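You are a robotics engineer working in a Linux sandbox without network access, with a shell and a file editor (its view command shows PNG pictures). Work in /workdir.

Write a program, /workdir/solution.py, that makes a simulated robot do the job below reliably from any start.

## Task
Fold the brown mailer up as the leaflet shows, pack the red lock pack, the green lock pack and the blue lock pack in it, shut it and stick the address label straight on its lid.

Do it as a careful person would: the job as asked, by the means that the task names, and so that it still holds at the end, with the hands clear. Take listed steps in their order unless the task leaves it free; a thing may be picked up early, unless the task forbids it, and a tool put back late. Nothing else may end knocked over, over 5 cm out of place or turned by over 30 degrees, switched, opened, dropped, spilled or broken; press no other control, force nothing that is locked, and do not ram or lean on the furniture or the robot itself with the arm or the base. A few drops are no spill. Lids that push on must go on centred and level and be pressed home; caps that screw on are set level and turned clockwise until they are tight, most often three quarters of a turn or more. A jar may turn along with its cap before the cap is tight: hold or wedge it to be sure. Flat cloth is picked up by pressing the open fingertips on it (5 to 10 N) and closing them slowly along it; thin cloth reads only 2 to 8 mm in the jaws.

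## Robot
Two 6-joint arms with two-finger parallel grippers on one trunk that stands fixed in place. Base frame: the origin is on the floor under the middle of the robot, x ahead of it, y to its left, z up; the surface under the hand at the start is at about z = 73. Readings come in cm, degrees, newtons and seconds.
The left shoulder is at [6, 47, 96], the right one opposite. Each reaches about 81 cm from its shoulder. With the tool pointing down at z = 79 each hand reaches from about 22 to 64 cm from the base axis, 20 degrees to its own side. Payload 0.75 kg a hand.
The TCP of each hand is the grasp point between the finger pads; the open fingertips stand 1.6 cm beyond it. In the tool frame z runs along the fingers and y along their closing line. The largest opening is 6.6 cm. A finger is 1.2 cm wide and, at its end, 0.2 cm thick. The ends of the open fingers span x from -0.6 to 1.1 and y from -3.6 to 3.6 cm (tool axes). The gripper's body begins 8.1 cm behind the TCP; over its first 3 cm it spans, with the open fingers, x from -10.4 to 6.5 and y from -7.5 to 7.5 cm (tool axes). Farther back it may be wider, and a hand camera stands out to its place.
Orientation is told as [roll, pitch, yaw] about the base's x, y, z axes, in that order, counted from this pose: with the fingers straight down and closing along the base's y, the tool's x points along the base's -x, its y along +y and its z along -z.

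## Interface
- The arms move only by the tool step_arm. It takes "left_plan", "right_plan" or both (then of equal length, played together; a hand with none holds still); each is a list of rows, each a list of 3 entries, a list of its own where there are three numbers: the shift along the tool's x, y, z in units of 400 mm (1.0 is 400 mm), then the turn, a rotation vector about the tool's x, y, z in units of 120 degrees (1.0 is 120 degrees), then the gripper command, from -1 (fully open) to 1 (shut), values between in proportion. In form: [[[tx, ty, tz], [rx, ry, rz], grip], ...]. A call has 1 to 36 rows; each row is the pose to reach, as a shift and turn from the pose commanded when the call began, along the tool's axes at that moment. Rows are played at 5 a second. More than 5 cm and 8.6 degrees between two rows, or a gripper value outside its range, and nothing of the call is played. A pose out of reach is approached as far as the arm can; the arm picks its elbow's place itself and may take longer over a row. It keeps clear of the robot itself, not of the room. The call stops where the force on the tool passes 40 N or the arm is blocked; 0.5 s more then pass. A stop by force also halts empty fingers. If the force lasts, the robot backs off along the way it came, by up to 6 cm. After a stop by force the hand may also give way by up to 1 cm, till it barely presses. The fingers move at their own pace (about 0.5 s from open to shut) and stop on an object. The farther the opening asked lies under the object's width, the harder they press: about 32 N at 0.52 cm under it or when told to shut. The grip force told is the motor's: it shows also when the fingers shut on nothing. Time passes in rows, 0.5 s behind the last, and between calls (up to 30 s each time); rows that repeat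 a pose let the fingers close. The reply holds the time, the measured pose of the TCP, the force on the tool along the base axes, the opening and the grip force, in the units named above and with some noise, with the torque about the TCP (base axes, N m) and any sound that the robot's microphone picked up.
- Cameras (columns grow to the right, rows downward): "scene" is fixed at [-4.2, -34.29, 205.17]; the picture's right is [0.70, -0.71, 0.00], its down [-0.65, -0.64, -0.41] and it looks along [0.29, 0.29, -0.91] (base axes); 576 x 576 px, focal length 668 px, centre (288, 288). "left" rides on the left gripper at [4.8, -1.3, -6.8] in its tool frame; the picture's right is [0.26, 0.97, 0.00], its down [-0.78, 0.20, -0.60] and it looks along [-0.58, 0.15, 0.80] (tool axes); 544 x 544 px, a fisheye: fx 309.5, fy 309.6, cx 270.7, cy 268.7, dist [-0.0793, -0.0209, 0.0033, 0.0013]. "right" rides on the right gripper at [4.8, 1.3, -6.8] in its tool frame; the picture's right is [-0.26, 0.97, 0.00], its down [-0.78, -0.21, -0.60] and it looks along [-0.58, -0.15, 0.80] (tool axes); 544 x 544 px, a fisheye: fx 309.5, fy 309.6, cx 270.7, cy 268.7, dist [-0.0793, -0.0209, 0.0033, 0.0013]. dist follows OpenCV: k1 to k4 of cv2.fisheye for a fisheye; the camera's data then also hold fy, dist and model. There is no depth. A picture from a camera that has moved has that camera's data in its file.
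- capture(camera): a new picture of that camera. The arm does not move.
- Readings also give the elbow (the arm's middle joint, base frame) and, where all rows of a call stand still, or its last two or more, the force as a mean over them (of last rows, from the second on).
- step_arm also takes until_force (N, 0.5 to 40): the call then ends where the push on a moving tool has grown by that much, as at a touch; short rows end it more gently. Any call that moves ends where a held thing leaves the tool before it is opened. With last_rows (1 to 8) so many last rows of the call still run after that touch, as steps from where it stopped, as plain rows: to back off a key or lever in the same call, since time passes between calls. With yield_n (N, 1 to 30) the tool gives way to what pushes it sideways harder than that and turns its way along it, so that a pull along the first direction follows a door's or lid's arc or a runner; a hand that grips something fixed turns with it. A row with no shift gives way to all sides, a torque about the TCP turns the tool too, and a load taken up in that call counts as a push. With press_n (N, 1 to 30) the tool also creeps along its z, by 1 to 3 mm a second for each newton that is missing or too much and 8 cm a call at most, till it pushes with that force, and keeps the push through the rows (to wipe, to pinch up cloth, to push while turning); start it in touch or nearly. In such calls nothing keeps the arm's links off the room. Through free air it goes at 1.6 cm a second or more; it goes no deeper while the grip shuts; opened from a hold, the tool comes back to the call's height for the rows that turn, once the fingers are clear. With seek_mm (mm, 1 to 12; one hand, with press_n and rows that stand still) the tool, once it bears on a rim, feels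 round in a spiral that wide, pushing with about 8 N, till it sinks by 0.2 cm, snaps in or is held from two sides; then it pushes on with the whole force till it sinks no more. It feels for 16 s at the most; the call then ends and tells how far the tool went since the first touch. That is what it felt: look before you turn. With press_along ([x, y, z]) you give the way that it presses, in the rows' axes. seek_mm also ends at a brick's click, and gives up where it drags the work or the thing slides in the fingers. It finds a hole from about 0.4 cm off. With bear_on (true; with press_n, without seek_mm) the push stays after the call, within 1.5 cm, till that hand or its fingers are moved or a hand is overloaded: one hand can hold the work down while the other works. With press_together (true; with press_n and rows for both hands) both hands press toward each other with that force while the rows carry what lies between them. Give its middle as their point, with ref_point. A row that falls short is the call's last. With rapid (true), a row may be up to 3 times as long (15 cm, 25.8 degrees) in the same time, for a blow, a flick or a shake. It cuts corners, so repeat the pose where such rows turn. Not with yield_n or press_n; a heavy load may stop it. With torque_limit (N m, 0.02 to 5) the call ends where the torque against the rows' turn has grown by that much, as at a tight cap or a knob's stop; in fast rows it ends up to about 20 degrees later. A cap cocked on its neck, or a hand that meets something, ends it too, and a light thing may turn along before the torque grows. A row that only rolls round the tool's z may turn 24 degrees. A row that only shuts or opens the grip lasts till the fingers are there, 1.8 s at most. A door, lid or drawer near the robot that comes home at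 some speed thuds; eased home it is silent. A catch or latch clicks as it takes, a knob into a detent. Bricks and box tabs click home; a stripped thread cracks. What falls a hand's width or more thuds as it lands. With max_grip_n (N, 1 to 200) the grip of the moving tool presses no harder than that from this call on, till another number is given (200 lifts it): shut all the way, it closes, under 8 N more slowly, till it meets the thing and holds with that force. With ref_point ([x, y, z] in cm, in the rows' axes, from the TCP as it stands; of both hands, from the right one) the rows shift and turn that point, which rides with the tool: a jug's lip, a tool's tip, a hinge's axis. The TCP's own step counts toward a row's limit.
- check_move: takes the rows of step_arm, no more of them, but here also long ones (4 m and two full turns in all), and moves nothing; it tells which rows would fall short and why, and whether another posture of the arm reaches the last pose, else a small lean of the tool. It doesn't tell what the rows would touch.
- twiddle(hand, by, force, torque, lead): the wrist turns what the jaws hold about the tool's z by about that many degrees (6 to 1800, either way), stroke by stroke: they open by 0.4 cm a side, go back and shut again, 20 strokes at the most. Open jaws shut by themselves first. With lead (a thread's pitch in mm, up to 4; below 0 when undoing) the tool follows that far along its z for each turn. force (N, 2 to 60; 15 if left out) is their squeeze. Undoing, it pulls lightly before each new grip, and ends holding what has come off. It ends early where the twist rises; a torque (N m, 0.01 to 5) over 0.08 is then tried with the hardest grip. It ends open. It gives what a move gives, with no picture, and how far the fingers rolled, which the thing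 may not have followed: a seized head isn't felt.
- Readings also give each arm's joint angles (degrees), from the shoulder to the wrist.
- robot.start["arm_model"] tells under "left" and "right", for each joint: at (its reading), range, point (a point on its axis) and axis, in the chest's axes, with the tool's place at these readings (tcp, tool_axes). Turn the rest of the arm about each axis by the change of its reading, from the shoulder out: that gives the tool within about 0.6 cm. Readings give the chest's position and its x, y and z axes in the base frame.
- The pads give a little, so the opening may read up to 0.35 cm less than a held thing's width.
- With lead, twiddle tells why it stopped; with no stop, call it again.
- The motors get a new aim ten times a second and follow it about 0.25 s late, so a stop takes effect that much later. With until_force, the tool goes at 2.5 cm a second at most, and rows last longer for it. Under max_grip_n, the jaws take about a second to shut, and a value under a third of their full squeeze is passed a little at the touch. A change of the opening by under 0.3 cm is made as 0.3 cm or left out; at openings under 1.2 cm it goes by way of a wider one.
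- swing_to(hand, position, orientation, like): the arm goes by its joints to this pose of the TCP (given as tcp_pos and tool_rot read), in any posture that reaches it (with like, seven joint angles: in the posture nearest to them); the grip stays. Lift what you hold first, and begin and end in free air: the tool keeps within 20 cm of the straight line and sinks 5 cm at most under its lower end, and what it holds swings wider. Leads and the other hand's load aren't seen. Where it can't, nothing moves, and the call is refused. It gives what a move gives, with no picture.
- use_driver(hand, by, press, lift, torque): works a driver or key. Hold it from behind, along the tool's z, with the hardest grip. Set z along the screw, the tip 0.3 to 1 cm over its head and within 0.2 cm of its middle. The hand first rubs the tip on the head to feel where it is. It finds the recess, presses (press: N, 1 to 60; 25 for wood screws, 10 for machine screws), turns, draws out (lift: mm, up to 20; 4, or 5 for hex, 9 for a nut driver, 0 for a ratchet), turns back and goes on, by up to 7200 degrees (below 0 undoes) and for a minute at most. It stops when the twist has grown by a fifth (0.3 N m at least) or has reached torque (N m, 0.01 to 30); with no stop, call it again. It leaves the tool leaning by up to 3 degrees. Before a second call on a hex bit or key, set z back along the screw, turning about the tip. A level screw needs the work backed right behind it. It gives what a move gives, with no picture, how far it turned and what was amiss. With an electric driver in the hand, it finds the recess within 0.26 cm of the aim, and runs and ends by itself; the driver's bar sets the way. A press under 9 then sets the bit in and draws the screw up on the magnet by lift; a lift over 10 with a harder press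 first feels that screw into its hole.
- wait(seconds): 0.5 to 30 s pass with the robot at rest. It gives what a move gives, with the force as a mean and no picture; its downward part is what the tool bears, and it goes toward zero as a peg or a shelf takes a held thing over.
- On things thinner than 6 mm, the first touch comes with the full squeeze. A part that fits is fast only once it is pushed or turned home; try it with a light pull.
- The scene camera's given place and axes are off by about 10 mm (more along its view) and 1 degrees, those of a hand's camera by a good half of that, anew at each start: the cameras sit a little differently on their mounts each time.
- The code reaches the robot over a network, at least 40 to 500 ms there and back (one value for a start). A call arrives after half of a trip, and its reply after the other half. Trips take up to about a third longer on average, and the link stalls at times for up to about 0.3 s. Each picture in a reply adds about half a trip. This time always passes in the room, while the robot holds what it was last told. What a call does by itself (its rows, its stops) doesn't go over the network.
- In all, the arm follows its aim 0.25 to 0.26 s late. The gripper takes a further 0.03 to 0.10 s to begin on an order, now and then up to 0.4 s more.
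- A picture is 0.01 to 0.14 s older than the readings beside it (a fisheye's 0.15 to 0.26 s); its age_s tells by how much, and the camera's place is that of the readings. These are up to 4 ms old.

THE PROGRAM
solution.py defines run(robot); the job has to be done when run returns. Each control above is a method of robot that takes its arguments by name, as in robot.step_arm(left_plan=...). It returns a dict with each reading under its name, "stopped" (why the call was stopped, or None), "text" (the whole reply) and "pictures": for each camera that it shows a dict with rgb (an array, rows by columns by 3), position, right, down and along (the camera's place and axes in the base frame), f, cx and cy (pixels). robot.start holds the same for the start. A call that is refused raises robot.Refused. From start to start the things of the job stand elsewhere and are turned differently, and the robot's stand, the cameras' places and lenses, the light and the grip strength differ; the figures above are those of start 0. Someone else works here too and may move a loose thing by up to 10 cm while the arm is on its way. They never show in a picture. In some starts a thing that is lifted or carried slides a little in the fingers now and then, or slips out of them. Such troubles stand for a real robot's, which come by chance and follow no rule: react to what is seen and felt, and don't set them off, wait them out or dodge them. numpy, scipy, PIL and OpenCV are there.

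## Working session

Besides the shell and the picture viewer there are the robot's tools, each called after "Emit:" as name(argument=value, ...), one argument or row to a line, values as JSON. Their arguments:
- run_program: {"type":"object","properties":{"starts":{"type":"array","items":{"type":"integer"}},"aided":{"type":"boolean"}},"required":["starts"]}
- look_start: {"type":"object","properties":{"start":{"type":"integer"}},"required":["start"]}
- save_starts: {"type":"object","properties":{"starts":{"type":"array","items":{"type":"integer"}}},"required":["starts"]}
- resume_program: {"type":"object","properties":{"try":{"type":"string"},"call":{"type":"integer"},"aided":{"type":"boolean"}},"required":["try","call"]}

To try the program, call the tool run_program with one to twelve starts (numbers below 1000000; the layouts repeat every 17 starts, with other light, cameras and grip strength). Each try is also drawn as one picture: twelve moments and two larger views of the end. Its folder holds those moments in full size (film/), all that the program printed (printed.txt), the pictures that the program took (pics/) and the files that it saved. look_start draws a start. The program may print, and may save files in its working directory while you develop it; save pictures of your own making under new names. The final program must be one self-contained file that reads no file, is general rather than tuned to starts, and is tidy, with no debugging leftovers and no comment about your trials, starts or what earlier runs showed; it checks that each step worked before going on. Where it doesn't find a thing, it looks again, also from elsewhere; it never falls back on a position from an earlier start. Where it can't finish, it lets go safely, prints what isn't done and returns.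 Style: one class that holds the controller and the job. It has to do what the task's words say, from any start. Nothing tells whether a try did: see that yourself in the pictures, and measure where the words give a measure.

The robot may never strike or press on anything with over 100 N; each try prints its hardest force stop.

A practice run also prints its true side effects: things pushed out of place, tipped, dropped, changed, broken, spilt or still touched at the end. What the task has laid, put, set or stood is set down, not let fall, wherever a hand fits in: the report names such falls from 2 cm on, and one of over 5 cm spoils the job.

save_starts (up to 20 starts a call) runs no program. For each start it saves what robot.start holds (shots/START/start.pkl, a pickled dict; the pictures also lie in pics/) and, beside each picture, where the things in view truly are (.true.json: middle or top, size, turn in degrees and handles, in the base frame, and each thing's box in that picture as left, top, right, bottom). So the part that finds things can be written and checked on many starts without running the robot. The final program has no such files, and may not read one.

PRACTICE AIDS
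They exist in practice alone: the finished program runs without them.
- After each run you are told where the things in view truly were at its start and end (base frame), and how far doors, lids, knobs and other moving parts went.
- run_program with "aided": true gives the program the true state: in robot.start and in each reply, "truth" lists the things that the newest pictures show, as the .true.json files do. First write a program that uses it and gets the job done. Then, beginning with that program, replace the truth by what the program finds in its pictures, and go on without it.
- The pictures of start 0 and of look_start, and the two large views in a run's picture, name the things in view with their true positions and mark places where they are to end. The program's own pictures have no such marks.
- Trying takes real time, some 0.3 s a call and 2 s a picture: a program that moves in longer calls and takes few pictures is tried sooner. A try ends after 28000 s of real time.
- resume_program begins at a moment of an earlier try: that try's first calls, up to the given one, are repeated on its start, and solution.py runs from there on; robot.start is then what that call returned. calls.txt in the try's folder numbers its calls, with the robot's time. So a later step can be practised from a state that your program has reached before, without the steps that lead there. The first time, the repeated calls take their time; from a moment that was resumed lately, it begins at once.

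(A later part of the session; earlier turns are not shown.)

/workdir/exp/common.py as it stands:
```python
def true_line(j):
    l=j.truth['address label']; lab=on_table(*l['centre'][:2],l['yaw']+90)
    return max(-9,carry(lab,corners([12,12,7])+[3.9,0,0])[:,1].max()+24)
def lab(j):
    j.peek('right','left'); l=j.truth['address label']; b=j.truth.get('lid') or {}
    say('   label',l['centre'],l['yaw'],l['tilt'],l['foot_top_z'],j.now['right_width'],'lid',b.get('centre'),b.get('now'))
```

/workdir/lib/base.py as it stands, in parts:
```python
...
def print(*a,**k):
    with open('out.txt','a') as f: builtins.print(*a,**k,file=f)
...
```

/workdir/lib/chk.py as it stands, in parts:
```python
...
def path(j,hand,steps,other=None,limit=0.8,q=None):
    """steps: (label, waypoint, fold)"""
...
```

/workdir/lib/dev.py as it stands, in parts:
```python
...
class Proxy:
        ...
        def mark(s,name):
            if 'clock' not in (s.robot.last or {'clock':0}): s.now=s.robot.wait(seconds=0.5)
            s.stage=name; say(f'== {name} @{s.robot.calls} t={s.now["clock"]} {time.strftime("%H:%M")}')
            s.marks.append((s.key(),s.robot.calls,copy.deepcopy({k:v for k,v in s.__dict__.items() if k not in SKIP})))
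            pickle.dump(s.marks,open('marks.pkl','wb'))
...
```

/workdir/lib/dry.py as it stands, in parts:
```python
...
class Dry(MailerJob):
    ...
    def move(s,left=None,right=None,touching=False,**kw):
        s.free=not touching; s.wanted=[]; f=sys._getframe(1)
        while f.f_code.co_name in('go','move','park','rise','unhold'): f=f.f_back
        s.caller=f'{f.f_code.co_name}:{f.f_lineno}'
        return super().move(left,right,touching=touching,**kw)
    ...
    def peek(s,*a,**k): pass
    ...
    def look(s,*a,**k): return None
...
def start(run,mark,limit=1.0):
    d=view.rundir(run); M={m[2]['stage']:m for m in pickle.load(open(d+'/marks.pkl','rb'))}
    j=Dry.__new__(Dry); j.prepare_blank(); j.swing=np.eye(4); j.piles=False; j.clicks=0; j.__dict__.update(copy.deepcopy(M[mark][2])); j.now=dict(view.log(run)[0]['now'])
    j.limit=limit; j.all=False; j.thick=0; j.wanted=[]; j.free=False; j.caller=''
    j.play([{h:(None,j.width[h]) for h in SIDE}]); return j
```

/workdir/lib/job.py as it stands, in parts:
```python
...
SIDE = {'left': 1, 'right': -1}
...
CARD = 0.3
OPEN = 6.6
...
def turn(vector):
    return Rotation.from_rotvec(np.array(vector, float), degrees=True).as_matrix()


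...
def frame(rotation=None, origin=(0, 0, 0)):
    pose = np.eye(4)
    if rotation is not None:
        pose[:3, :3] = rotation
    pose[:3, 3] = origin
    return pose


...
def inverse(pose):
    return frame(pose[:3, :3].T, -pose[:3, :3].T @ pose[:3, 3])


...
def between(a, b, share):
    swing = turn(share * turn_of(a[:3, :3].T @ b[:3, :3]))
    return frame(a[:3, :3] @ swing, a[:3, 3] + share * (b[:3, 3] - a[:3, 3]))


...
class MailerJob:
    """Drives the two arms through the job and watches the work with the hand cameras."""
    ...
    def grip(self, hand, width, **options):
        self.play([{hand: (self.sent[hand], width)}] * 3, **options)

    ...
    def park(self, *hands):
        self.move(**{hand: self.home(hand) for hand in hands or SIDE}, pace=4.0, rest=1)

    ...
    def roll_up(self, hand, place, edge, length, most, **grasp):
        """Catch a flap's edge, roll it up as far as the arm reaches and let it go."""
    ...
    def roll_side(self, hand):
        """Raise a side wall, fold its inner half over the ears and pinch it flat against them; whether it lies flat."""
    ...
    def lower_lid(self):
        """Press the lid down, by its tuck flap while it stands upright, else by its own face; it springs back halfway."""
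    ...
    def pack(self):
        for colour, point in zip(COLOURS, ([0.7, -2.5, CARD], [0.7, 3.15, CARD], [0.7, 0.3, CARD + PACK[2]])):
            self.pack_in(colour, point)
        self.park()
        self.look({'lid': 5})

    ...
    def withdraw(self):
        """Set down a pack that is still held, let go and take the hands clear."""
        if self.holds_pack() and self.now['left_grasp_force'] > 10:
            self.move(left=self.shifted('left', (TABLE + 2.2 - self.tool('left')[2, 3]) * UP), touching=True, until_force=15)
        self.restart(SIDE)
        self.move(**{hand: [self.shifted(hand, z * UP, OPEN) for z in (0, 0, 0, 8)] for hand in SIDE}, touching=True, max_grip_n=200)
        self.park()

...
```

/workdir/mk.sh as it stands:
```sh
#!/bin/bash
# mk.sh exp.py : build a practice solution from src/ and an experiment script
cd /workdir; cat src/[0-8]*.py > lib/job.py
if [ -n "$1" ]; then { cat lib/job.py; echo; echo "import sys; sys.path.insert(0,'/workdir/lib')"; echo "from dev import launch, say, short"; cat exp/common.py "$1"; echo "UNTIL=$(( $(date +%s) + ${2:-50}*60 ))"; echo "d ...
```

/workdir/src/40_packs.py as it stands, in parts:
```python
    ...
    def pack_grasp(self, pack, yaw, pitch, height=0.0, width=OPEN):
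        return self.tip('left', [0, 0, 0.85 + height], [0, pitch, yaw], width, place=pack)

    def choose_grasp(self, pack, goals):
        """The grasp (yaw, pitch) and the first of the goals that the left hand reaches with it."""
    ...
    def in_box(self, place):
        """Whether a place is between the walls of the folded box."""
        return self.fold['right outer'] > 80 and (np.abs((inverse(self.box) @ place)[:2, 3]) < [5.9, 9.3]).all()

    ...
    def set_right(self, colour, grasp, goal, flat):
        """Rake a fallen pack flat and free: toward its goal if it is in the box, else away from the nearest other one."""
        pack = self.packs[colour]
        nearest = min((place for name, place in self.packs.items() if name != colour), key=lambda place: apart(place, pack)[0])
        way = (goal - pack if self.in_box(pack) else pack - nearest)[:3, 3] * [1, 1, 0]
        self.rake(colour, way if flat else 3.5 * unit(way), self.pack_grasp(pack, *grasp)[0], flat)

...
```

```bash
cd /workdir; cat > exp/force.py <<'E'
RED={0:(24.1,25.1),1:(43.1,15.8),2:(39.2,19.4),3:(32.1,10.9),4:(26.3,26.7),5:(28.0,29.5),6:(33.2,27.2),7:(28.2,18.0),8:(31.5,23.4),9:(32.4,25.9),10:(28.2,17.7),11:(53.2,19.1),12:(29.9,26.5),13:(21.3,22.8),14:(46.1,10.2),15:(26.6,17.4),16:(26.3,25.1)}
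OVER=(1,10,6,8)
DROPS={16:{('green',True):7.5},2:{('red',True):4},3:{('blue',True):6},4:{('green',True):2.0},5:{('red',True):15},7:{('red',False):0.5,('blue',True):10.5},
       0:{('red',True):8},9:{('blue',True):-1.5}}
def script(j):
    if not hasattr(j,'layout'):
        c=j.truth['red lock pack']['centre']; j.layout=min(RED,key=lambda k:np.hypot(RED[k][0]-c[0],RED[k][1]-c[1])); say('layout',j.layout)
    plan=dict(DROPS.get(j.layout,{})); plain=MailerJob.set_down
    def set_down(s,colour,grasp,goal,way,width=OPEN):
        key=(colour,bool(s.in_box(goal)))
        if key in plan:
            v=plan.pop(key); y=(inverse(s.box)@goal)[1,3]; share=(22-v)/(22-y) if key[1] else v
            for place in way[:-1]+[between(way[-2],way[-1],share)]: s.move(left=s.pack_grasp(place,*grasp,0,3.5))
            s.grip('left',5.6); s.grip('left',3.5); say('   DROPPED',colour,v); s.peek('left'); say('   at',s.truth[colour+' lock pack'])
        return plain(s,colour,grasp,goal,way,width)
    type(j).set_down=set_down
    steps=[f for v in j.steps().values() for f in v]; names=[f.__name__ for f in steps]
    try:
        for f in steps[names.index(j.stage)+1 if j.stage in names else 0:]:
            f()
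            if f.__name__=='open_sides' and j.layout in OVER:
                for hand in SIDE:
                    if j.roll_up(hand,j.box,(-0.8,22.55),6.25,47,squeeze=7,pitch=-6,spin=180,gap=0.45): j.fold[hand+' inner']=27
                    j.park(hand); j.look({hand+' inner':8})
            j.mark(f.__name__)
            if f.__name__==STOP: break
    except Failed as e:
        say('FailedError',e); j.peek('scene','left','right'); j.withdraw()
    j.peek('scene','left','right')
STOP=None
E
./mk.sh exp/force.py 65; cat > tmp/e31.py <<'E'
import sys; sys.path.insert(0,'/workdir/lib')
from dry import *
j=start('99_40','fold_right_side'); j.thick=4.7; j.piles=False
job.say=lambda *a: None
j.pack()
print('--- rake')
for c,p,flat in (('green',[0.5,7.5,0],False),('green',[2,-5,0],True),('red',[-2,5,0],True)):
    j.packs[c]=j.box@frame(None,p); goals=[j.box@frame(turn([0,0,y]),[0.7,3.15,CARD]) for y in (0,180)]
    grasp,goal=j.choose_grasp(j.packs[c],goals); print(grasp); j.all=True
    j.move(left=j.pack_grasp(j.packs[c],*grasp,8)); j.set_right(c,grasp,goal,flat); print((inverse(j.box)@j.packs[c])[:3,3])
print('--- retry')
j=start('99_35','fold_right_ears'); j.thick=0.85; j.fold.update({'right outer':53,'right top':35,'right inner':67}); j.roll_side('right')
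print('--- lid')
j=start('99_59','crease_lid'); j.lower_lid(); j.park(); j.fold['lid']=15; j.lower_lid()
E
python3 tmp/e31.py
```

```text
   pick:1057 free {'l d405:tuck': 0.2}
   pick:1073 free {'l d405:Lwing': 0.3}
   pick:1074 free {'l d405:Lwing': 0.3}
--- rake
(180, 0)
   rake:1028 touch {'l f-:Linner': -1.0, 'l f-:Ltop': -0.7, 'l fish:Lwing': 0.5, 'l f-:Louter': -0.3, 'l fish:lid': 0.8, 'l f-:Lback ear': -0.2}
   rake:1031 touch {'l f-:Lback ear': -0.2, 'l f-:Louter': -0.3, 'l f-:Ltop': -0.7, 'l f-:Linner': -1.0, 'l fish:lid': 0.6, 'l fish:Lwing': 0.5}
   rake:1032 touch {'l fish:lid': 0.7}
[0.7 4.  0. ]
(0, -25)
   rake:1031 touch {'l s-:Rinner': 0.8, 'l fish:front': 0.9, 'l fish:Rtop': 0.9}
[0.7 3.2 0. ]
(0, -12)
   rake:1031 touch {'l d405:lid': 0.7}
   rake:1032 touch {'l d405:lid': 0.8}
[0.7 3.2 0. ]
--- retry
   follow:1451 touch {'r hands': 0.5}
--- lid
```

Emit:
run_program(
  starts=[68,69,70,71,72,73,74,75,76,77,78,84],
  aided=true,
)

```text
start 68: the program ran to its end; ended at 1123 s after 525 calls; force stops 0; side effects: red lock pack was let fall 3 cm into its place; picture: runs/100_start68/film.png
truly, at the start (base frame, cm): brown mailer middle [25.6, -6.6, 73.1], turned -99.0 degrees; red lock pack middle [24.1, 25.1, 74.0], turned -94.0 degrees; brown mailer inside top [26.0, -6.7, 73.3], turned -99.0 degrees; green lock pack middle [34.4, 27.2, 74.0], turned 88.0 degrees; blue lock pack middle [49.9, 16.1, 74.0], turned -44.0 degrees; address label middle [45.3, -35.6, 80.5], turned -74.0 degrees; brown mailer right back ear middle [32.6, -19.5, 73.1], turned to 0.0 degrees (shut 90.0, open 0.0); brown mailer back wall middle [34.5, -8.0, 73.1], turned to -0.0 degrees (shut 90.0, open 0.0); brown mailer right outer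 wall middle [23.6, -19.0, 73.1], turned to -0.0 degrees (shut 90.0, open 0.0); brown mailer right lid wing middle [41.7, -19.8, 73.1], turned to 0.0 degrees (shut 90.0, open 0.0); brown mailer lid middle [43.3, -9.4, 73.1], turned to -0.0 degrees (shut 90.0, open 0.0); brown mailer left inner wall middle [28.5, 12.6, 73.1], turned to 0.0 degrees (shut 90.0, open 0.0); brown mailer right wall top middle [23.1, -22.4, 73.1], turned to 0.0 degrees (shut 90.0, open 0.0); brown mailer left wall top middle [28.0, 9.2, 73.1], turned to 0.0 degrees (shut 90.0, open 0.0); brown mailer right inner wall middle [22.6, -25.8, 73.1], turned to 0.0 degrees (shut 90.0, open 0.0); brown mailer right front ear middle [15.0, -16.7, 73.1], turned to -0.0 degrees (shut 90.0, open 0.0)
truly, at the end (base frame, cm): address label middle [39.9, -1.8, 79.4], turned -89.0 degrees; brown mailer right wall top middle [39.7, -8.3, 79.5], turned to 82.6 degrees (shut 90.0, open 0.0); brown mailer left wall top middle [39.5, 9.8, 79.5], turned to 81.8 degrees (shut 90.0, open 0.0); brown mailer right outer wall middle [39.7, -8.6, 76.3], turned to 89.6 degrees (shut 90.0, open 0.0); brown mailer right inner wall middle [39.7, -7.9, 76.4], turned to 96.7 degrees (shut 90.0, open 0.0); brown mailer left outer wall middle [39.5, 10.1, 76.3], turned to 89.6 degrees (shut 90.0, open 0.0); brown mailer right lid wing middle [39.8, -6.9, 76.9], turned to 103.1 degrees (shut 90.0, open 0.0); brown mailer left lid wing middle [39.6, 8.9, 76.9], turned to 90.3 degrees (shut 90.0, open 0.0); brown mailer left inner wall middle [39.5, 9.4, 76.4], turned to 97.5 degrees (shut 90.0, open 0.0); brown mailer lid middle [39.6, 0.8, 79.2], turned to 91.5 degrees (shut 90.0, open 0.0); label feeder middle [48.9,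 -34.6, 76.7], turned -74.0 degrees; brown mailer back wall middle [45.4, 0.8, 76.3], turned to 90.8 degrees (shut 90.0, open 0.0); brown mailer front wall middle [33.7, 0.7, 76.3], turned to 89.5 degrees (shut 90.0, open 0.0); mailer leaflet middle [70.5, -11.5, 86.9], turned -91.0 degrees; yellow buckle middle [41.9, -50.6, 74.0], turned -7.0 degrees; green buckle middle [36.1, -50.6, 74.0], turned 2.0 degrees
truly, parts that move: brown mailer right back ear turns from 90 (shut) to 0 (open) degrees: 0 at the start, -60.4 to 144.8 on the way, 89.5 at the end; brown mailer back wall turns from 90 (shut) to 0 (open) degrees: -0 at the start, -0.1 to 118.3 on the way, 90.8 at the end; brown mailer right outer wall turns from 90 (shut) to 0 (open) degrees: -0 at the start, -0.2 to 90.4 on the way, 89.6 at the end; brown mailer right lid wing turns from 90 (shut) to 0 (open) degrees: 0 at the start, 0 to 172 on the way, 103.1 at the end; brown mailer lid turns from 90 (shut) to 0 (open) degrees: -0 at the start, -64.7 to 91.5 on the way, 91.5 at the end; brown mailer left inner wall turns from 90 (shut) to 0 (open) degrees: 0 at the start, 0 to 109.8 on the way, 97.5 at the end; brown mailer right wall top turns from 90 (shut) to 0 (open) degrees: 0 at the start, -1.5 to 98 on the way, 82.6 at the end; brown mailer left wall top turns from 90 (shut) to 0 (open) degrees: 0 at the start, -0.5 to 96.6 on the way, 81.8 at the end

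start 69: the program ran to its end; ended at 1033 s after 508 calls; force stops 0; side effects: none; picture: runs/100_start69/film.png
truly, at the start (base frame, cm): brown mailer middle [25.8, 3.1, 73.1], turned -69.0 degrees; red lock pack middle [43.1, 15.8, 74.3], turned -174.0 degrees; brown mailer inside top [26.2, 3.2, 73.3], turned -69.0 degrees; green lock pack middle [31.3, 27.7, 74.0], turned -151.0 degrees; blue lock pack middle [52.3, 27.6, 74.0], turned 166.0 degrees; address label middle [26.6, -35.8, 80.5], turned -93.0 degrees; brown mailer right outer wall middle [30.4, -8.5, 73.1], turned to -0.0 degrees (shut 90.0, open 0.0); brown mailer right wall top middle [31.7, -11.8, 73.1], turned to -0.0 degrees (shut 90.0, open 0.0); brown mailer right back ear middle [38.4, -4.5, 73.1], turned to 0.0 degrees (shut 90.0, open 0.0); brown mailer left lid wing middle [38.8, 19.5, 73.1], turned to 0.0 degrees (shut 90.0, open 0.0); brown mailer right inner wall middle [32.9, -15.0, 73.1], turned to -0.0 degrees (shut 90.0, open 0.0); brown mailer left back ear middle [29.9, 17.2, 73.1], turned to 0.0 degrees (shut 90.0, open 0.0); brown mailer right front ear middle [21.8, -11.0, 73.1], turned to -0.0 degrees (shut 90.0, open 0.0); brown mailer back wall middle [34.3, 6.4, 73.1], turned to -0.0 degrees (shut 90.0, open 0.0); brown mailer right lid wing middle [46.4, -0.2, 73.1], turned to 0.0 degrees (shut 90.0, open 0.0); brown mailer lid middle [42.5, 9.6, 73.1], turned to -0.0 degrees (shut 90.0, open 0.0)
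truly, at the end (base frame, cm): brown mailer middle [32.0, 2.1, 73.1], turned -89.0 degrees; red lock pack middle [32.6, -0.6, 74.3], turned 91.0 degrees; brown mailer inside top [32.4, 2.1, 73.3], turned -89.0 degrees; green lock pack middle [32.5, 5.4, 74.3], turned 91.0 degrees; blue lock pack middle [32.6, 2.4, 76.3], turned 91.0 degrees; address label middle [26.6, -35.8, 80.5], turned -93.0 degrees; brown mailer left lid wing middle [34.9, 10.7, 85.1], turned to 81.3 degrees (shut 90.0, open 0.0); brown mailer right lid wing middle [35.2, -5.6, 85.1], turned to 103.1 degrees (shut 90.0, open 0.0); brown mailer left wall top middle [31.9, 11.1, 79.5], turned to 83.5 degrees (shut 90.0, open 0.0); brown mailer tuck flap middle [34.3, 2.1, 92.0], turned to 60.8 degrees (shut 90.0, open 0.0); brown mailer right wall top middle [32.2, -7.0, 79.5], turned to 80.2 degrees (shut 90.0, open 0.0); brown mailer left outer wall middle [31.9, 11.4, 76.3], turned to 89.6 degrees (shut 90.0, open 0.0); brown mailer lid middle [37.4, 2.1, 85.2], turned to 3.7 degrees (shut 90.0, open 0.0); brown mailer left inner wall middle [31.9, 10.7, 76.4], turned to 95.8 degrees (shut 90.0, open 0.0); brown mailer right outer wall middle [32.2, -7.3, 76.3], turned to 89.6 degrees (shut 90.0, open 0.0); brown mailer right inner wall middle [32.2, -6.6, 76.5], turned to 99.1 degrees (shut 90.0, open 0.0)
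truly, parts that move: brown mailer right outer wall turns from 90 (shut) to 0 (open) degrees: -0 at the start, -0.6 to 90.4 on the way, 89.6 at the end; brown mailer right wall top turns from 90 (shut) to 0 (open) degrees: -0 at the start, -4.2 to 98.5 on the way, 80.2 at the end; brown mailer right back ear turns from 90 (shut) to 0 (open) degrees: 0 at the start, -60.8 to 144 on the way, 89.5 at the end; brown mailer left lid wing turns from 90 (shut) to 0 (open) degrees: 0 at the start, 0 to 172 on the way, 81.3 at the end; brown mailer right inner wall turns from 90 (shut) to 0 (open) degrees: -0 at the start, -0 to 109 on the way, 99.1 at the end; brown mailer left back ear turns from 90 (shut) to 0 (open) degrees: 0 at the start, -78.8 to 145.4 on the way, 89.5 at the end; brown mailer right front ear turns from 90 (shut) to 0 (open) degrees: -0 at the start, -55.5 to 153.1 on the way, 89.5 at the end; brown mailer back wall turns from 90 (shut) to 0 (open) degrees: -0 at the start, -0.1 to 108.7 on the way, 90.9 at the end

start 70: the program ran to its end; ended at 1093 s after 513 calls; force stops 0; side effects: lock pack red was dropped, not set down; red lock pack was let fall 7 cm into its place; picture: runs/100_start70/film.png
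truly, at the start (base frame, cm): brown mailer middle [23.6, -4.7, 73.1], turned -92.0 degrees; red lock pack middle [39.2, 19.4, 74.0], turned 15.0 degrees; brown mailer inside top [24.0, -4.7, 73.3], turned -92.0 degrees; green lock pack middle [52.0, 22.0, 74.0], turned -85.0 degrees; blue lock pack middle [35.9, 28.6, 74.0], turned 105.0 degrees; address label middle [46.4, -33.5, 80.5], turned -112.0 degrees; brown mailer left inner wall middle [24.4, 14.7, 73.1], turned to 0.0 degrees (shut 90.0, open 0.0); brown mailer left back ear middle [33.0, 6.6, 73.1], turned to 0.0 degrees (shut 90.0, open 0.0); brown mailer left wall top middle [24.2, 11.3, 73.1], turned to 0.0 degrees (shut 90.0, open 0.0); brown mailer left lid wing middle [42.0, 5.2, 73.1], turned to 0.0 degrees (shut 90.0, open 0.0); brown mailer left outer wall middle [24.1, 7.8, 73.1], turned to -0.0 degrees (shut 90.0, open 0.0); brown mailer right back ear middle [32.1, -16.6, 73.1], turned to 0.0 degrees (shut 90.0, open 0.0); brown mailer back wall middle [32.7, -5.0, 73.1], turned to -0.0 degrees (shut 90.0, open 0.0); brown mailer right lid wing middle [41.2, -15.9, 73.1], turned to 0.0 degrees (shut 90.0, open 0.0); brown mailer right outer wall middle [23.1, -17.1, 73.1], turned to -0.0 degrees (shut 90.0, open 0.0); brown mailer right wall top middle [23.0, -20.6, 73.1], turned to 0.0 degrees (shut 90.0, open 0.0)
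truly, at the end (base frame, cm): brown mailer middle [31.6, 1.4, 73.1], turned -92.0 degrees; red lock pack middle [33.4, -3.3, 74.3], turned -90.0 degrees; brown mailer inside top [32.0, 1.4, 73.3], turned -92.0 degrees; green lock pack middle [32.5, 4.3, 74.3], turned -90.0 degrees; blue lock pack middle [32.4, 1.3, 76.3], turned -91.0 degrees; address label middle [46.4, -33.5, 80.5], turned -112.0 degrees; brown mailer left lid wing middle [34.8, 9.9, 85.0], turned to 81.7 degrees (shut 90.0, open 0.0); brown mailer right lid wing middle [34.4, -6.3, 85.0], turned to 103.1 degrees (shut 90.0, open 0.0); brown mailer left wall top middle [31.9, 10.4, 79.5], turned to 85.8 degrees (shut 90.0, open 0.0); brown mailer right wall top middle [31.4, -7.6, 79.5], turned to 80.0 degrees (shut 90.0, open 0.0); brown mailer tuck flap middle [33.8, 1.3, 92.1], turned to 59.9 degrees (shut 90.0, open 0.0); brown mailer left outer wall middle [31.9, 10.8, 76.3], turned to 89.6 degrees (shut 90.0, open 0.0); brown mailer left inner wall middle [31.8, 10.0, 76.4], turned to 93.5 degrees (shut 90.0, open 0.0); brown mailer right outer wall middle [31.4, -7.9, 76.3], turned to 89.6 degrees (shut 90.0, open 0.0); brown mailer lid middle [36.9, 1.3, 85.2], turned to 3.9 degrees (shut 90.0, open 0.0); brown mailer right inner wall middle [31.4, -7.2, 76.5], turned to 99.3 degrees (shut 90.0, open 0.0)
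truly, parts that move: brown mailer left inner wall turns from 90 (shut) to 0 (open) degrees: 0 at the start, 0 to 110.2 on the way, 93.5 at the end; brown mailer left back ear turns from 90 (shut) to 0 (open) degrees: 0 at the start, -78.8 to 149.1 on the way, 89.5 at the end; brown mailer left wall top turns from 90 (shut) to 0 (open) degrees: 0 at the start, -1.5 to 97.4 on the way, 85.8 at the end; brown mailer left lid wing turns from 90 (shut) to 0 (open) degrees: 0 at the start, 0 to 172 on the way, 81.7 at the end; brown mailer left outer wall turns from 90 (shut) to 0 (open) degrees: -0 at the start, -0.2 to 90.4 on the way, 89.6 at the end; brown mailer right back ear turns from 90 (shut) to 0 (open) degrees: 0 at the start, -61.5 to 136.6 on the way, 89.5 at the end; brown mailer back wall turns from 90 (shut) to 0 (open) degrees: -0 at the start, -0.1 to 114 on the way, 91.1 at the end; brown mailer right lid wing turns from 90 (shut) to 0 (open) degrees: 0 at the start, 0 to 172 on the way, 103.1 at the end

start 71: the program ran to its end; ended at 1063 s after 470 calls; force stops 2, the hardest at 40 N; side effects: blue lock pack was let fall 5 cm into its place; picture: runs/100_start71/film.png
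truly, at the start (base frame, cm): brown mailer middle [27.2, -11.1, 73.1], turned -68.0 degrees; red lock pack middle [32.1, 10.9, 74.0], turned -111.0 degrees; brown mailer inside top [27.6, -11.0, 73.3], turned -68.0 degrees; green lock pack middle [29.3, 20.9, 74.0], turned -160.0 degrees; blue lock pack middle [56.6, 13.8, 74.0], turned 39.0 degrees; address label middle [27.4, -43.7, 80.5], turned -74.0 degrees; brown mailer left lid wing middle [39.8, 5.5, 73.1], turned to 0.0 degrees (shut 90.0, open 0.0); brown mailer right back ear middle [39.9, -18.5, 73.1], turned to 0.0 degrees (shut 90.0, open 0.0); brown mailer right inner wall middle [34.6, -29.1, 73.1], turned to 0.0 degrees (shut 90.0, open 0.0); brown mailer right wall top middle [33.3, -25.9, 73.1], turned to 0.0 degrees (shut 90.0, open 0.0); brown mailer left back ear middle [31.0, 3.0, 73.1], turned to 0.0 degrees (shut 90.0, open 0.0); brown mailer right lid wing middle [47.9, -14.0, 73.1], turned to 0.0 degrees (shut 90.0, open 0.0); brown mailer right outer wall middle [32.0, -22.7, 73.1], turned to -0.0 degrees (shut 90.0, open 0.0); brown mailer lid middle [43.8, -4.3, 73.1], turned to -0.0 degrees (shut 90.0, open 0.0); label feeder middle [31.1, -42.7, 76.7], turned -74.0 degrees; brown mailer tuck flap middle [51.7, -1.0, 73.1], turned to -0.0 degrees (shut 90.0, open 0.0)
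truly, at the end (base frame, cm): brown mailer middle [31.7, 2.1, 73.1], turned -88.0 degrees; red lock pack middle [33.1, -3.8, 74.3], turned 92.0 degrees; brown mailer inside top [32.1, 2.1, 73.3], turned -88.0 degrees; green lock pack middle [33.0, 1.0, 74.3], turned 93.0 degrees; blue lock pack middle [32.6, 6.6, 74.3], turned 100.0 degrees; address label middle [27.4, -43.7, 80.5], turned -74.0 degrees; brown mailer left lid wing middle [40.2, 12.8, 84.5], turned to 13.7 degrees (shut 90.0, open 0.0); brown mailer right lid wing middle [41.4, -8.1, 84.2], turned to 0.1 degrees (shut 90.0, open 0.0); brown mailer left wall top middle [31.4, 11.1, 79.5], turned to 84.9 degrees (shut 90.0, open 0.0); brown mailer right wall top middle [32.1, -7.0, 79.5], turned to 83.1 degrees (shut 90.0, open 0.0); brown mailer left back ear middle [34.7, 11.2, 76.2], turned to 89.5 degrees (shut 90.0, open 0.0); brown mailer left outer wall middle [31.4, 11.4, 76.3], turned to 89.6 degrees (shut 90.0, open 0.0); brown mailer left inner wall middle [31.4, 10.7, 76.4], turned to 94.4 degrees (shut 90.0, open 0.0); brown mailer right outer wall middle [32.1, -7.3, 76.3], turned to 89.6 degrees (shut 90.0, open 0.0); brown mailer tuck flap middle [45.8, 2.6, 91.2], turned to 0.1 degrees (shut 90.0, open 0.0); brown mailer right inner wall middle [32.1, -6.6, 76.4], turned to 96.2 degrees (shut 90.0, open 0.0)
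truly, parts that move: brown mailer left lid wing turns from 90 (shut) to 0 (open) degrees: 0 at the start, 0 to 41 on the way, 13.7 at the end; brown mailer right back ear turns from 90 (shut) to 0 (open) degrees: 0 at the start, -45.2 to 134.8 on the way, 89.5 at the end; brown mailer right inner wall turns from 90 (shut) to 0 (open) degrees: 0 at the start, 0 to 108.9 on the way, 96.2 at the end; brown mailer right wall top turns from 90 (shut) to 0 (open) degrees: 0 at the start, -3.7 to 98.2 on the way, 83.1 at the end; brown mailer left back ear turns from 90 (shut) to 0 (open) degrees: 0 at the start, -78.8 to 150.9 on the way, 89.5 at the end; brown mailer right lid wing turns from 90 (shut) to 0 (open) degrees: 0 at the start, 0 to 0.2 on the way, 0.1 at the end; brown mailer right outer wall turns from 90 (shut) to 0 (open) degrees: -0 at the start, -0.6 to 90.4 on the way, 89.6 at the end; brown mailer lid turns from 90 (shut) to 0 (open) degrees: -0 at the start, -66.9 to 6.8 on the way, -34 at the end

start 72: the program ran to its end; ended at 844 s after 432 calls; force stops 0; side effects: green lock pack was let fall 5 cm into its place; picture: runs/100_start72/film.png
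truly, at the start (base frame, cm): brown mailer middle [28.7, -3.6, 73.1], turned -103.0 degrees; red lock pack middle [26.3, 26.7, 74.0], turned -96.0 degrees; brown mailer inside top [29.1, -3.6, 73.3], turned -103.0 degrees; green lock pack middle [37.5, 25.1, 74.0], turned 89.0 degrees; blue lock pack middle [45.9, 14.7, 74.0], turned -88.0 degrees; address label middle [49.5, -35.0, 80.5], turned -111.0 degrees; brown mailer back wall middle [37.5, -5.6, 73.1], turned to -0.0 degrees (shut 90.0, open 0.0); brown mailer right back ear middle [34.7, -16.9, 73.1], turned to 0.0 degrees (shut 90.0, open 0.0); brown mailer right outer wall middle [25.8, -15.7, 73.1], turned to -0.0 degrees (shut 90.0, open 0.0); brown mailer lid middle [46.2, -7.6, 73.1], turned to -0.0 degrees (shut 90.0, open 0.0); brown mailer right lid wing middle [43.8, -17.9, 73.1], turned to 0.0 degrees (shut 90.0, open 0.0); brown mailer right wall top middle [25.0, -19.1, 73.1], turned to 0.0 degrees (shut 90.0, open 0.0); brown mailer left back ear middle [40.0, 5.7, 73.1], turned to 0.0 degrees (shut 90.0, open 0.0); brown mailer front wall middle [19.9, -1.5, 73.1], turned to 0.0 degrees (shut 90.0, open 0.0); brown mailer left outer wall middle [31.5, 8.6, 73.1], turned to -0.0 degrees (shut 90.0, open 0.0); brown mailer right front ear middle [17.4, -12.8, 73.1], turned to -0.0 degrees (shut 90.0, open 0.0)
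truly, at the end (base frame, cm): brown mailer middle [31.7, -0.6, 73.1], turned -88.0 degrees; red lock pack middle [32.4, -4.8, 74.3], turned 90.0 degrees; brown mailer inside top [32.1, -0.6, 73.3], turned -88.0 degrees; green lock pack middle [32.2, 0.9, 74.3], turned -90.0 degrees; blue lock pack middle [55.1, 26.9, 74.0], turned 90.0 degrees; address label middle [49.5, -35.0, 80.5], turned -111.0 degrees; brown mailer right lid wing middle [41.1, -10.9, 84.4], turned to 0.0 degrees (shut 90.0, open 0.0); brown mailer left lid wing middle [40.2, 10.2, 84.5], turned to 8.8 degrees (shut 90.0, open 0.0); brown mailer right wall top middle [32.0, -9.6, 79.5], turned to 80.7 degrees (shut 90.0, open 0.0); brown mailer left wall top middle [31.5, 8.4, 79.5], turned to 82.0 degrees (shut 90.0, open 0.0); brown mailer right outer wall middle [32.0, -10.0, 76.3], turned to 89.6 degrees (shut 90.0, open 0.0); brown mailer right inner wall middle [32.0, -9.3, 76.5], turned to 98.5 degrees (shut 90.0, open 0.0); brown mailer right back ear middle [35.3, -9.5, 76.2], turned to 89.5 degrees (shut 90.0, open 0.0); brown mailer left outer wall middle [31.4, 8.7, 76.3], turned to 89.6 degrees (shut 90.0, open 0.0); brown mailer left back ear middle [34.7, 8.5, 76.2], turned to 89.5 degrees (shut 90.0, open 0.0); brown mailer left inner wall middle [31.5, 8.0, 76.4], turned to 97.3 degrees (shut 90.0, open 0.0)
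truly, parts that move: brown mailer back wall turns from 90 (shut) to 0 (open) degrees: -0 at the start, -0.1 to 121.5 on the way, 89.7 at the end; brown mailer right back ear turns from 90 (shut) to 0 (open) degrees: 0 at the start, -56.1 to 142.5 on the way, 89.5 at the end; brown mailer right outer wall turns from 90 (shut) to 0 (open) degrees: -0 at the start, -0.1 to 90.4 on the way, 89.6 at the end; brown mailer lid turns from 90 (shut) to 0 (open) degrees: -0 at the start, -61.8 to 6.8 on the way, -32.2 at the end; brown mailer right lid wing turns from 90 (shut) to 0 (open) degrees: 0 at the start, 0 to 0.1 on the way, 0 at the end; brown mailer right wall top turns from 90 (shut) to 0 (open) degrees: 0 at the start, -0.5 to 98.8 on the way, 80.7 at the end; brown mailer left back ear turns from 90 (shut) to 0 (open) degrees: 0 at the start, -78.8 to 144.6 on the way, 89.5 at the end; brown mailer front wall turns from 90 (shut) to 0 (open) degrees: 0 at the start, 0 to 150.3 on the way, 89.9 at the end

start 73: the program ran to its end; ended at 1250 s after 512 calls; force stops 0; side effects: none; picture: runs/100_start73/film.png
truly, at the start (base frame, cm): brown mailer middle [25.8, 4.2, 73.1], turned -72.0 degrees; red lock pack middle [28.0, 29.5, 74.0], turned -87.0 degrees; brown mailer inside top [26.2, 4.4, 73.3], turned -72.0 degrees; green lock pack middle [39.0, 31.0, 74.0], turned 113.0 degrees; blue lock pack middle [47.7, 21.6, 74.2], turned 121.0 degrees; address label middle [33.9, -33.7, 80.5], turned -81.0 degrees; brown mailer left lid wing middle [39.6, 19.9, 73.1], turned to 0.0 degrees (shut 90.0, open 0.0); brown mailer right outer wall middle [29.7, -7.6, 73.1], turned to -0.0 degrees (shut 90.0, open 0.0); brown mailer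 right wall top middle [30.8, -10.9, 73.1], turned to -0.0 degrees (shut 90.0, open 0.0); brown mailer left back ear middle [30.6, 18.1, 73.1], turned to 0.0 degrees (shut 90.0, open 0.0); brown mailer right front ear middle [21.0, -9.6, 73.1], turned to -0.0 degrees (shut 90.0, open 0.0); brown mailer right inner wall middle [31.9, -14.2, 73.1], turned to -0.0 degrees (shut 90.0, open 0.0); brown mailer right back ear middle [37.9, -4.0, 73.2], turned to -0.0 degrees (shut 90.0, open 0.0); brown mailer tuck flap middle [50.9, 12.6, 73.1], turned to -0.0 degrees (shut 90.0, open 0.0); brown mailer lid middle [42.8, 9.9, 73.1], turned to -0.0 degrees (shut 90.0, open 0.0); brown mailer front wall middle [17.2, 1.4, 73.1], turned to 0.0 degrees (shut 90.0, open 0.0)
truly, at the end (base frame, cm): address label middle [39.6, -1.9, 79.4], turned -89.0 degrees; brown mailer right wall top middle [39.8, -8.3, 79.5], turned to 80.5 degrees (shut 90.0, open 0.0); brown mailer left wall top middle [39.5, 9.7, 79.5], turned to 82.4 degrees (shut 90.0, open 0.0); brown mailer right outer wall middle [39.8, -8.6, 76.3], turned to 89.6 degrees (shut 90.0, open 0.0); brown mailer right inner wall middle [39.8, -7.9, 76.5], turned to 98.8 degrees (shut 90.0, open 0.0); brown mailer right lid wing middle [39.9, -7.0, 76.9], turned to 103.1 degrees (shut 90.0, open 0.0); brown mailer left outer wall middle [39.5, 10.1, 76.3], turned to 89.6 degrees (shut 90.0, open 0.0); brown mailer left lid wing middle [39.6, 8.9, 76.9], turned to 89.1 degrees (shut 90.0, open 0.0); brown mailer left inner wall middle [39.5, 9.3, 76.4], turned to 96.9 degrees (shut 90.0, open 0.0); brown mailer lid middle [39.7, 0.7, 79.2], turned to 91.5 degrees (shut 90.0, open 0.0); label feeder middle [37.6, -33.2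, 76.7], turned -81.0 degrees; brown mailer back wall middle [45.5, 0.8, 76.3], turned to 90.8 degrees (shut 90.0, open 0.0); brown mailer front wall middle [33.7, 0.6, 76.3], turned to 89.5 degrees (shut 90.0, open 0.0); mailer leaflet middle [70.6, -1.8, 86.9], turned -88.0 degrees; yellow buckle middle [41.9, -45.6, 74.0], turned -7.0 degrees; red twin lock middle [47.7, -45.6, 74.7], turned -52.0 degrees
truly, parts that move: brown mailer left lid wing turns from 90 (shut) to 0 (open) degrees: 0 at the start, 0 to 172 on the way, 89.1 at the end; brown mailer right outer wall turns from 90 (shut) to 0 (open) degrees: -0 at the start, -0.1 to 90.4 on the way, 89.6 at the end; brown mailer right wall top turns from 90 (shut) to 0 (open) degrees: -0 at the start, -1.8 to 98.3 on the way, 80.5 at the end; brown mailer left back ear turns from 90 (shut) to 0 (open) degrees: 0 at the start, -78.8 to 149.7 on the way, 89.5 at the end; brown mailer right front ear turns from 90 (shut) to 0 (open) degrees: -0 at the start, -58.9 to 154.2 on the way, 89.5 at the end; brown mailer right inner wall turns from 90 (shut) to 0 (open) degrees: -0 at the start, -0.2 to 110 on the way, 98.8 at the end; brown mailer right back ear turns from 90 (shut) to 0 (open) degrees: -0 at the start, -54.1 to 141.9 on the way, 89.5 at the end; brown mailer tuck flap turns from 90 (shut) to 0 (open) degrees: -0 at the start, -0 to 113.8 on the way, 88.1 at the end

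start 74: the program ran to its end; ended at 890 s after 436 calls; force stops 0; side effects: none; picture: runs/100_start74/film.png
truly, at the start (base frame, cm): brown mailer middle [27.4, -3.2, 73.1], turned -96.0 degrees; red lock pack middle [33.2, 27.2, 74.0], turned -103.0 degrees; brown mailer inside top [27.8, -3.2, 73.3], turned -96.0 degrees; green lock pack middle [59.7, 28.5, 74.0], turned 35.0 degrees; blue lock pack middle [52.0, 14.5, 74.0], turned 54.0 degrees; address label middle [33.4, -31.8, 80.5], turned -90.0 degrees; brown mailer right lid wing middle [44.3, -15.4, 73.1], turned to 0.0 degrees (shut 90.0, open 0.0); brown mailer right back ear middle [35.2, -15.6, 73.1], turned to 0.0 degrees (shut 90.0, open 0.0); brown mailer back wall middle [36.4, -4.1, 73.1], turned to -0.0 degrees (shut 90.0, open 0.0); brown mailer lid middle [45.3, -4.9, 73.1], turned to -0.0 degrees (shut 90.0, open 0.0); brown mailer right outer wall middle [26.2, -15.7, 73.1], turned to -0.0 degrees (shut 90.0, open 0.0); label feeder middle [37.2, -31.8, 76.7], turned -90.0 degrees; brown mailer right wall top middle [25.9, -19.1, 73.1], turned to 0.0 degrees (shut 90.0, open 0.0); brown mailer tuck flap middle [53.8, -5.7, 73.1], turned to -0.0 degrees (shut 90.0, open 0.0); brown mailer right inner wall middle [25.5, -22.5, 73.1], turned to 0.0 degrees (shut 90.0, open 0.0); brown mailer left lid wing middle [46.3, 5.5, 73.1], turned to 0.0 degrees (shut 90.0, open 0.0)
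truly, at the end (base frame, cm): brown mailer middle [32.7, 12.1, 73.1], turned -90.0 degrees; red lock pack middle [55.4, 14.6, 74.0], turned 90.0 degrees; brown mailer inside top [33.1, 12.1, 73.3], turned -90.0 degrees; green lock pack middle [55.1, 28.4, 74.0], turned 90.0 degrees; blue lock pack middle [55.8, 21.5, 74.0], turned 90.0 degrees; address label middle [33.4, -31.8, 80.5], turned -90.0 degrees; brown mailer left lid wing middle [41.3, 22.6, 84.6], turned to 9.0 degrees (shut 90.0, open 0.0); brown mailer tuck flap middle [45.9, 12.1, 91.7], turned to 0.1 degrees (shut 90.0, open 0.0); brown mailer lid middle [41.6, 12.1, 84.4], turned to -30.5 degrees (shut 90.0, open 0.0); brown mailer left wall top middle [32.7, 21.1, 79.5], turned to 79.4 degrees (shut 90.0, open 0.0); brown mailer left inner wall middle [32.7, 20.8, 76.5], turned to 99.8 degrees (shut 90.0, open 0.0); brown mailer left outer wall middle [32.7, 21.5, 76.3], turned to 89.6 degrees (shut 90.0, open 0.0); brown mailer back wall middle [38.6, 12.1, 76.3], turned to 89.6 degrees (shut 90.0, open 0.0); brown mailer front wall middle [26.8, 12.2, 76.3], turned to 90.5 degrees (shut 90.0, open 0.0); brown mailer right lid wing middle [41.5, 1.6, 84.5], turned to 0.6 degrees (shut 90.0, open 0.0); brown mailer right wall top middle [32.6, -1.2, 78.4], turned to 34.4 degrees (shut 90.0, open 0.0)
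truly, parts that move: brown mailer right lid wing turns from 90 (shut) to 0 (open) degrees: 0 at the start, 0 to 0.8 on the way, 0.6 at the end; brown mailer right back ear turns from 90 (shut) to 0 (open) degrees: 0 at the start, -58.1 to 144 on the way, 86.5 at the end; brown mailer back wall turns from 90 (shut) to 0 (open) degrees: -0 at the start, -0.1 to 97.1 on the way, 89.6 at the end; brown mailer lid turns from 90 (shut) to 0 (open) degrees: -0 at the start, -60 to 6.5 on the way, -30.5 at the end; brown mailer right outer wall turns from 90 (shut) to 0 (open) degrees: -0 at the start, -0.1 to 90.5 on the way, 51.6 at the end; brown mailer right wall top turns from 90 (shut) to 0 (open) degrees: 0 at the start, -1.9 to 60.8 on the way, 34.4 at the end; brown mailer tuck flap turns from 90 (shut) to 0 (open) degrees: -0 at the start, -0 to 0.2 on the way, 0.1 at the end; brown mailer right inner wall turns from 90 (shut) to 0 (open) degrees: 0 at the start, 0 to 122.8 on the way, 73.3 at the end

start 75: the program ran to its end; ended at 1121 s after 555 calls; force stops 1, the hardest at 40 N; side effects: none; picture: runs/100_start75/film.png
truly, at the start (base frame, cm): brown mailer middle [30.5, -5.2, 73.1], turned -53.0 degrees; red lock pack middle [28.2, 18.1, 74.0], turned -102.0 degrees; brown mailer inside top [30.9, -4.9, 73.3], turned -53.0 degrees; green lock pack middle [46.4, 23.3, 74.0], turned -79.0 degrees; blue lock pack middle [50.7, 10.7, 74.3], turned -58.0 degrees; address label middle [43.7, -37.4, 80.5], turned -71.0 degrees; brown mailer right inner wall middle [42.2, -20.7, 73.1], turned to 0.0 degrees (shut 90.0, open 0.0); brown mailer right wall top middle [40.2, -17.9, 73.1], turned to 0.0 degrees (shut 90.0,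 open 0.0); brown mailer right outer wall middle [38.1, -15.1, 73.1], turned to -0.0 degrees (shut 90.0, open 0.0); brown mailer right front ear middle [30.4, -19.8, 73.1], turned to -0.0 degrees (shut 90.0, open 0.0); label feeder middle [47.3, -36.1, 76.7], turned -71.0 degrees; brown mailer right back ear middle [44.6, -9.1, 73.1], turned to -0.0 degrees (shut 90.0, open 0.0); brown mailer left lid wing middle [38.6, 14.1, 73.1], turned to 0.0 degrees (shut 90.0, open 0.0); brown mailer left back ear middle [30.7, 9.5, 73.1], turned to 0.0 degrees (shut 90.0, open 0.0); brown mailer front wall middle [23.3, -10.6, 73.1], turned to 0.0 degrees (shut 90.0, open 0.0); brown mailer lid middle [44.9, 5.6, 73.1], turned to -0.0 degrees (shut 90.0, open 0.0)
truly, at the end (base frame, cm): address label middle [39.6, -1.7, 79.4], turned -88.0 degrees; brown mailer left wall top middle [39.3, 9.9, 79.5], turned to 79.2 degrees (shut 90.0, open 0.0); brown mailer right wall top middle [39.5, -8.1, 79.5], turned to 80.1 degrees (shut 90.0, open 0.0); brown mailer left outer wall middle [39.3, 10.2, 76.3], turned to 89.7 degrees (shut 90.0, open 0.0); brown mailer left lid wing middle [39.4, 9.1, 76.9], turned to 89.1 degrees (shut 90.0, open 0.0); brown mailer right outer wall middle [39.5, -8.5, 76.3], turned to 89.6 degrees (shut 90.0, open 0.0); brown mailer left inner wall middle [39.3, 9.5, 76.5], turned to 100.1 degrees (shut 90.0, open 0.0); brown mailer right inner wall middle [39.5, -7.8, 76.5], turned to 99.1 degrees (shut 90.0, open 0.0); brown mailer right lid wing middle [39.6, -6.8, 76.9], turned to 103.1 degrees (shut 90.0, open 0.0); brown mailer lid middle [39.5, 0.9, 79.2], turned to 91.5 degrees (shut 90.0, open 0.0); brown mailer back wall middle [45.2,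 1.0, 76.3], turned to 90.8 degrees (shut 90.0, open 0.0); label feeder middle [47.3, -36.1, 76.7], turned -71.0 degrees; brown mailer front wall middle [33.5, 0.8, 76.3], turned to 89.6 degrees (shut 90.0, open 0.0); mailer leaflet middle [70.3, -7.2, 86.9], turned -88.0 degrees; green buckle middle [36.1, -55.6, 74.0], turned 2.0 degrees
truly, parts that move: brown mailer right inner wall turns from 90 (shut) to 0 (open) degrees: 0 at the start, 0 to 109.8 on the way, 99.1 at the end; brown mailer right wall top turns from 90 (shut) to 0 (open) degrees: 0 at the start, -0.6 to 97.8 on the way, 80.1 at the end; brown mailer right outer wall turns from 90 (shut) to 0 (open) degrees: -0 at the start, -0.2 to 90.4 on the way, 89.6 at the end; brown mailer right front ear turns from 90 (shut) to 0 (open) degrees: -0 at the start, -53.8 to 156.2 on the way, 89.5 at the end; brown mailer right back ear turns from 90 (shut) to 0 (open) degrees: -0 at the start, -43.2 to 140.6 on the way, 89.5 at the end; brown mailer left lid wing turns from 90 (shut) to 0 (open) degrees: 0 at the start, 0 to 172 on the way, 89.1 at the end; brown mailer left back ear turns from 90 (shut) to 0 (open) degrees: 0 at the start, -77.6 to 145.1 on the way, 89.5 at the end; brown mailer front wall turns from 90 (shut) to 0 (open) degrees: 0 at the start, 0 to 153.5 on the way, 89.6 at the end

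start 76: the program ran to its end; ended at 911 s after 412 calls; force stops 0; side effects: none; picture: runs/100_start76/film.png
truly, at the start (base frame, cm): brown mailer middle [29.6, -7.0, 73.1], turned -91.0 degrees; red lock pack middle [31.5, 23.4, 74.0], turned -171.0 degrees; brown mailer inside top [30.0, -7.0, 73.3], turned -91.0 degrees; green lock pack middle [64.4, 24.0, 74.0], turned 76.0 degrees; blue lock pack middle [48.1, 14.5, 74.0], turned -61.0 degrees; address label middle [43.5, -35.4, 80.5], turned -68.0 degrees; brown mailer right back ear middle [38.3, -18.7, 73.1], turned to 0.0 degrees (shut 90.0, open 0.0); brown mailer right outer wall middle [29.4, -19.5, 73.1], turned to -0.0 degrees (shut 90.0, open 0.0); brown mailer right wall top middle [29.3, -22.9, 73.1], turned to 0.0 degrees (shut 90.0, open 0.0); brown mailer right lid wing middle [47.4, -17.8, 73.1], turned to 0.0 degrees (shut 90.0, open 0.0); brown mailer back wall middle [38.6, -7.1, 73.1], turned to -0.0 degrees (shut 90.0, open 0.0); brown mailer right inner wall middle [29.3, -26.4, 73.1], turned to 0.0 degrees (shut 90.0, open 0.0); label feeder middle [47.1, -34.0, 76.7], turned -68.0 degrees; brown mailer lid middle [47.5, -7.2, 73.1], turned to -0.0 degrees (shut 90.0, open 0.0); brown mailer right front ear middle [20.5, -18.4, 73.1], turned to -0.0 degrees (shut 90.0, open 0.0); brown mailer front wall middle [20.6, -6.8, 73.1], turned to 0.0 degrees (shut 90.0, open 0.0)
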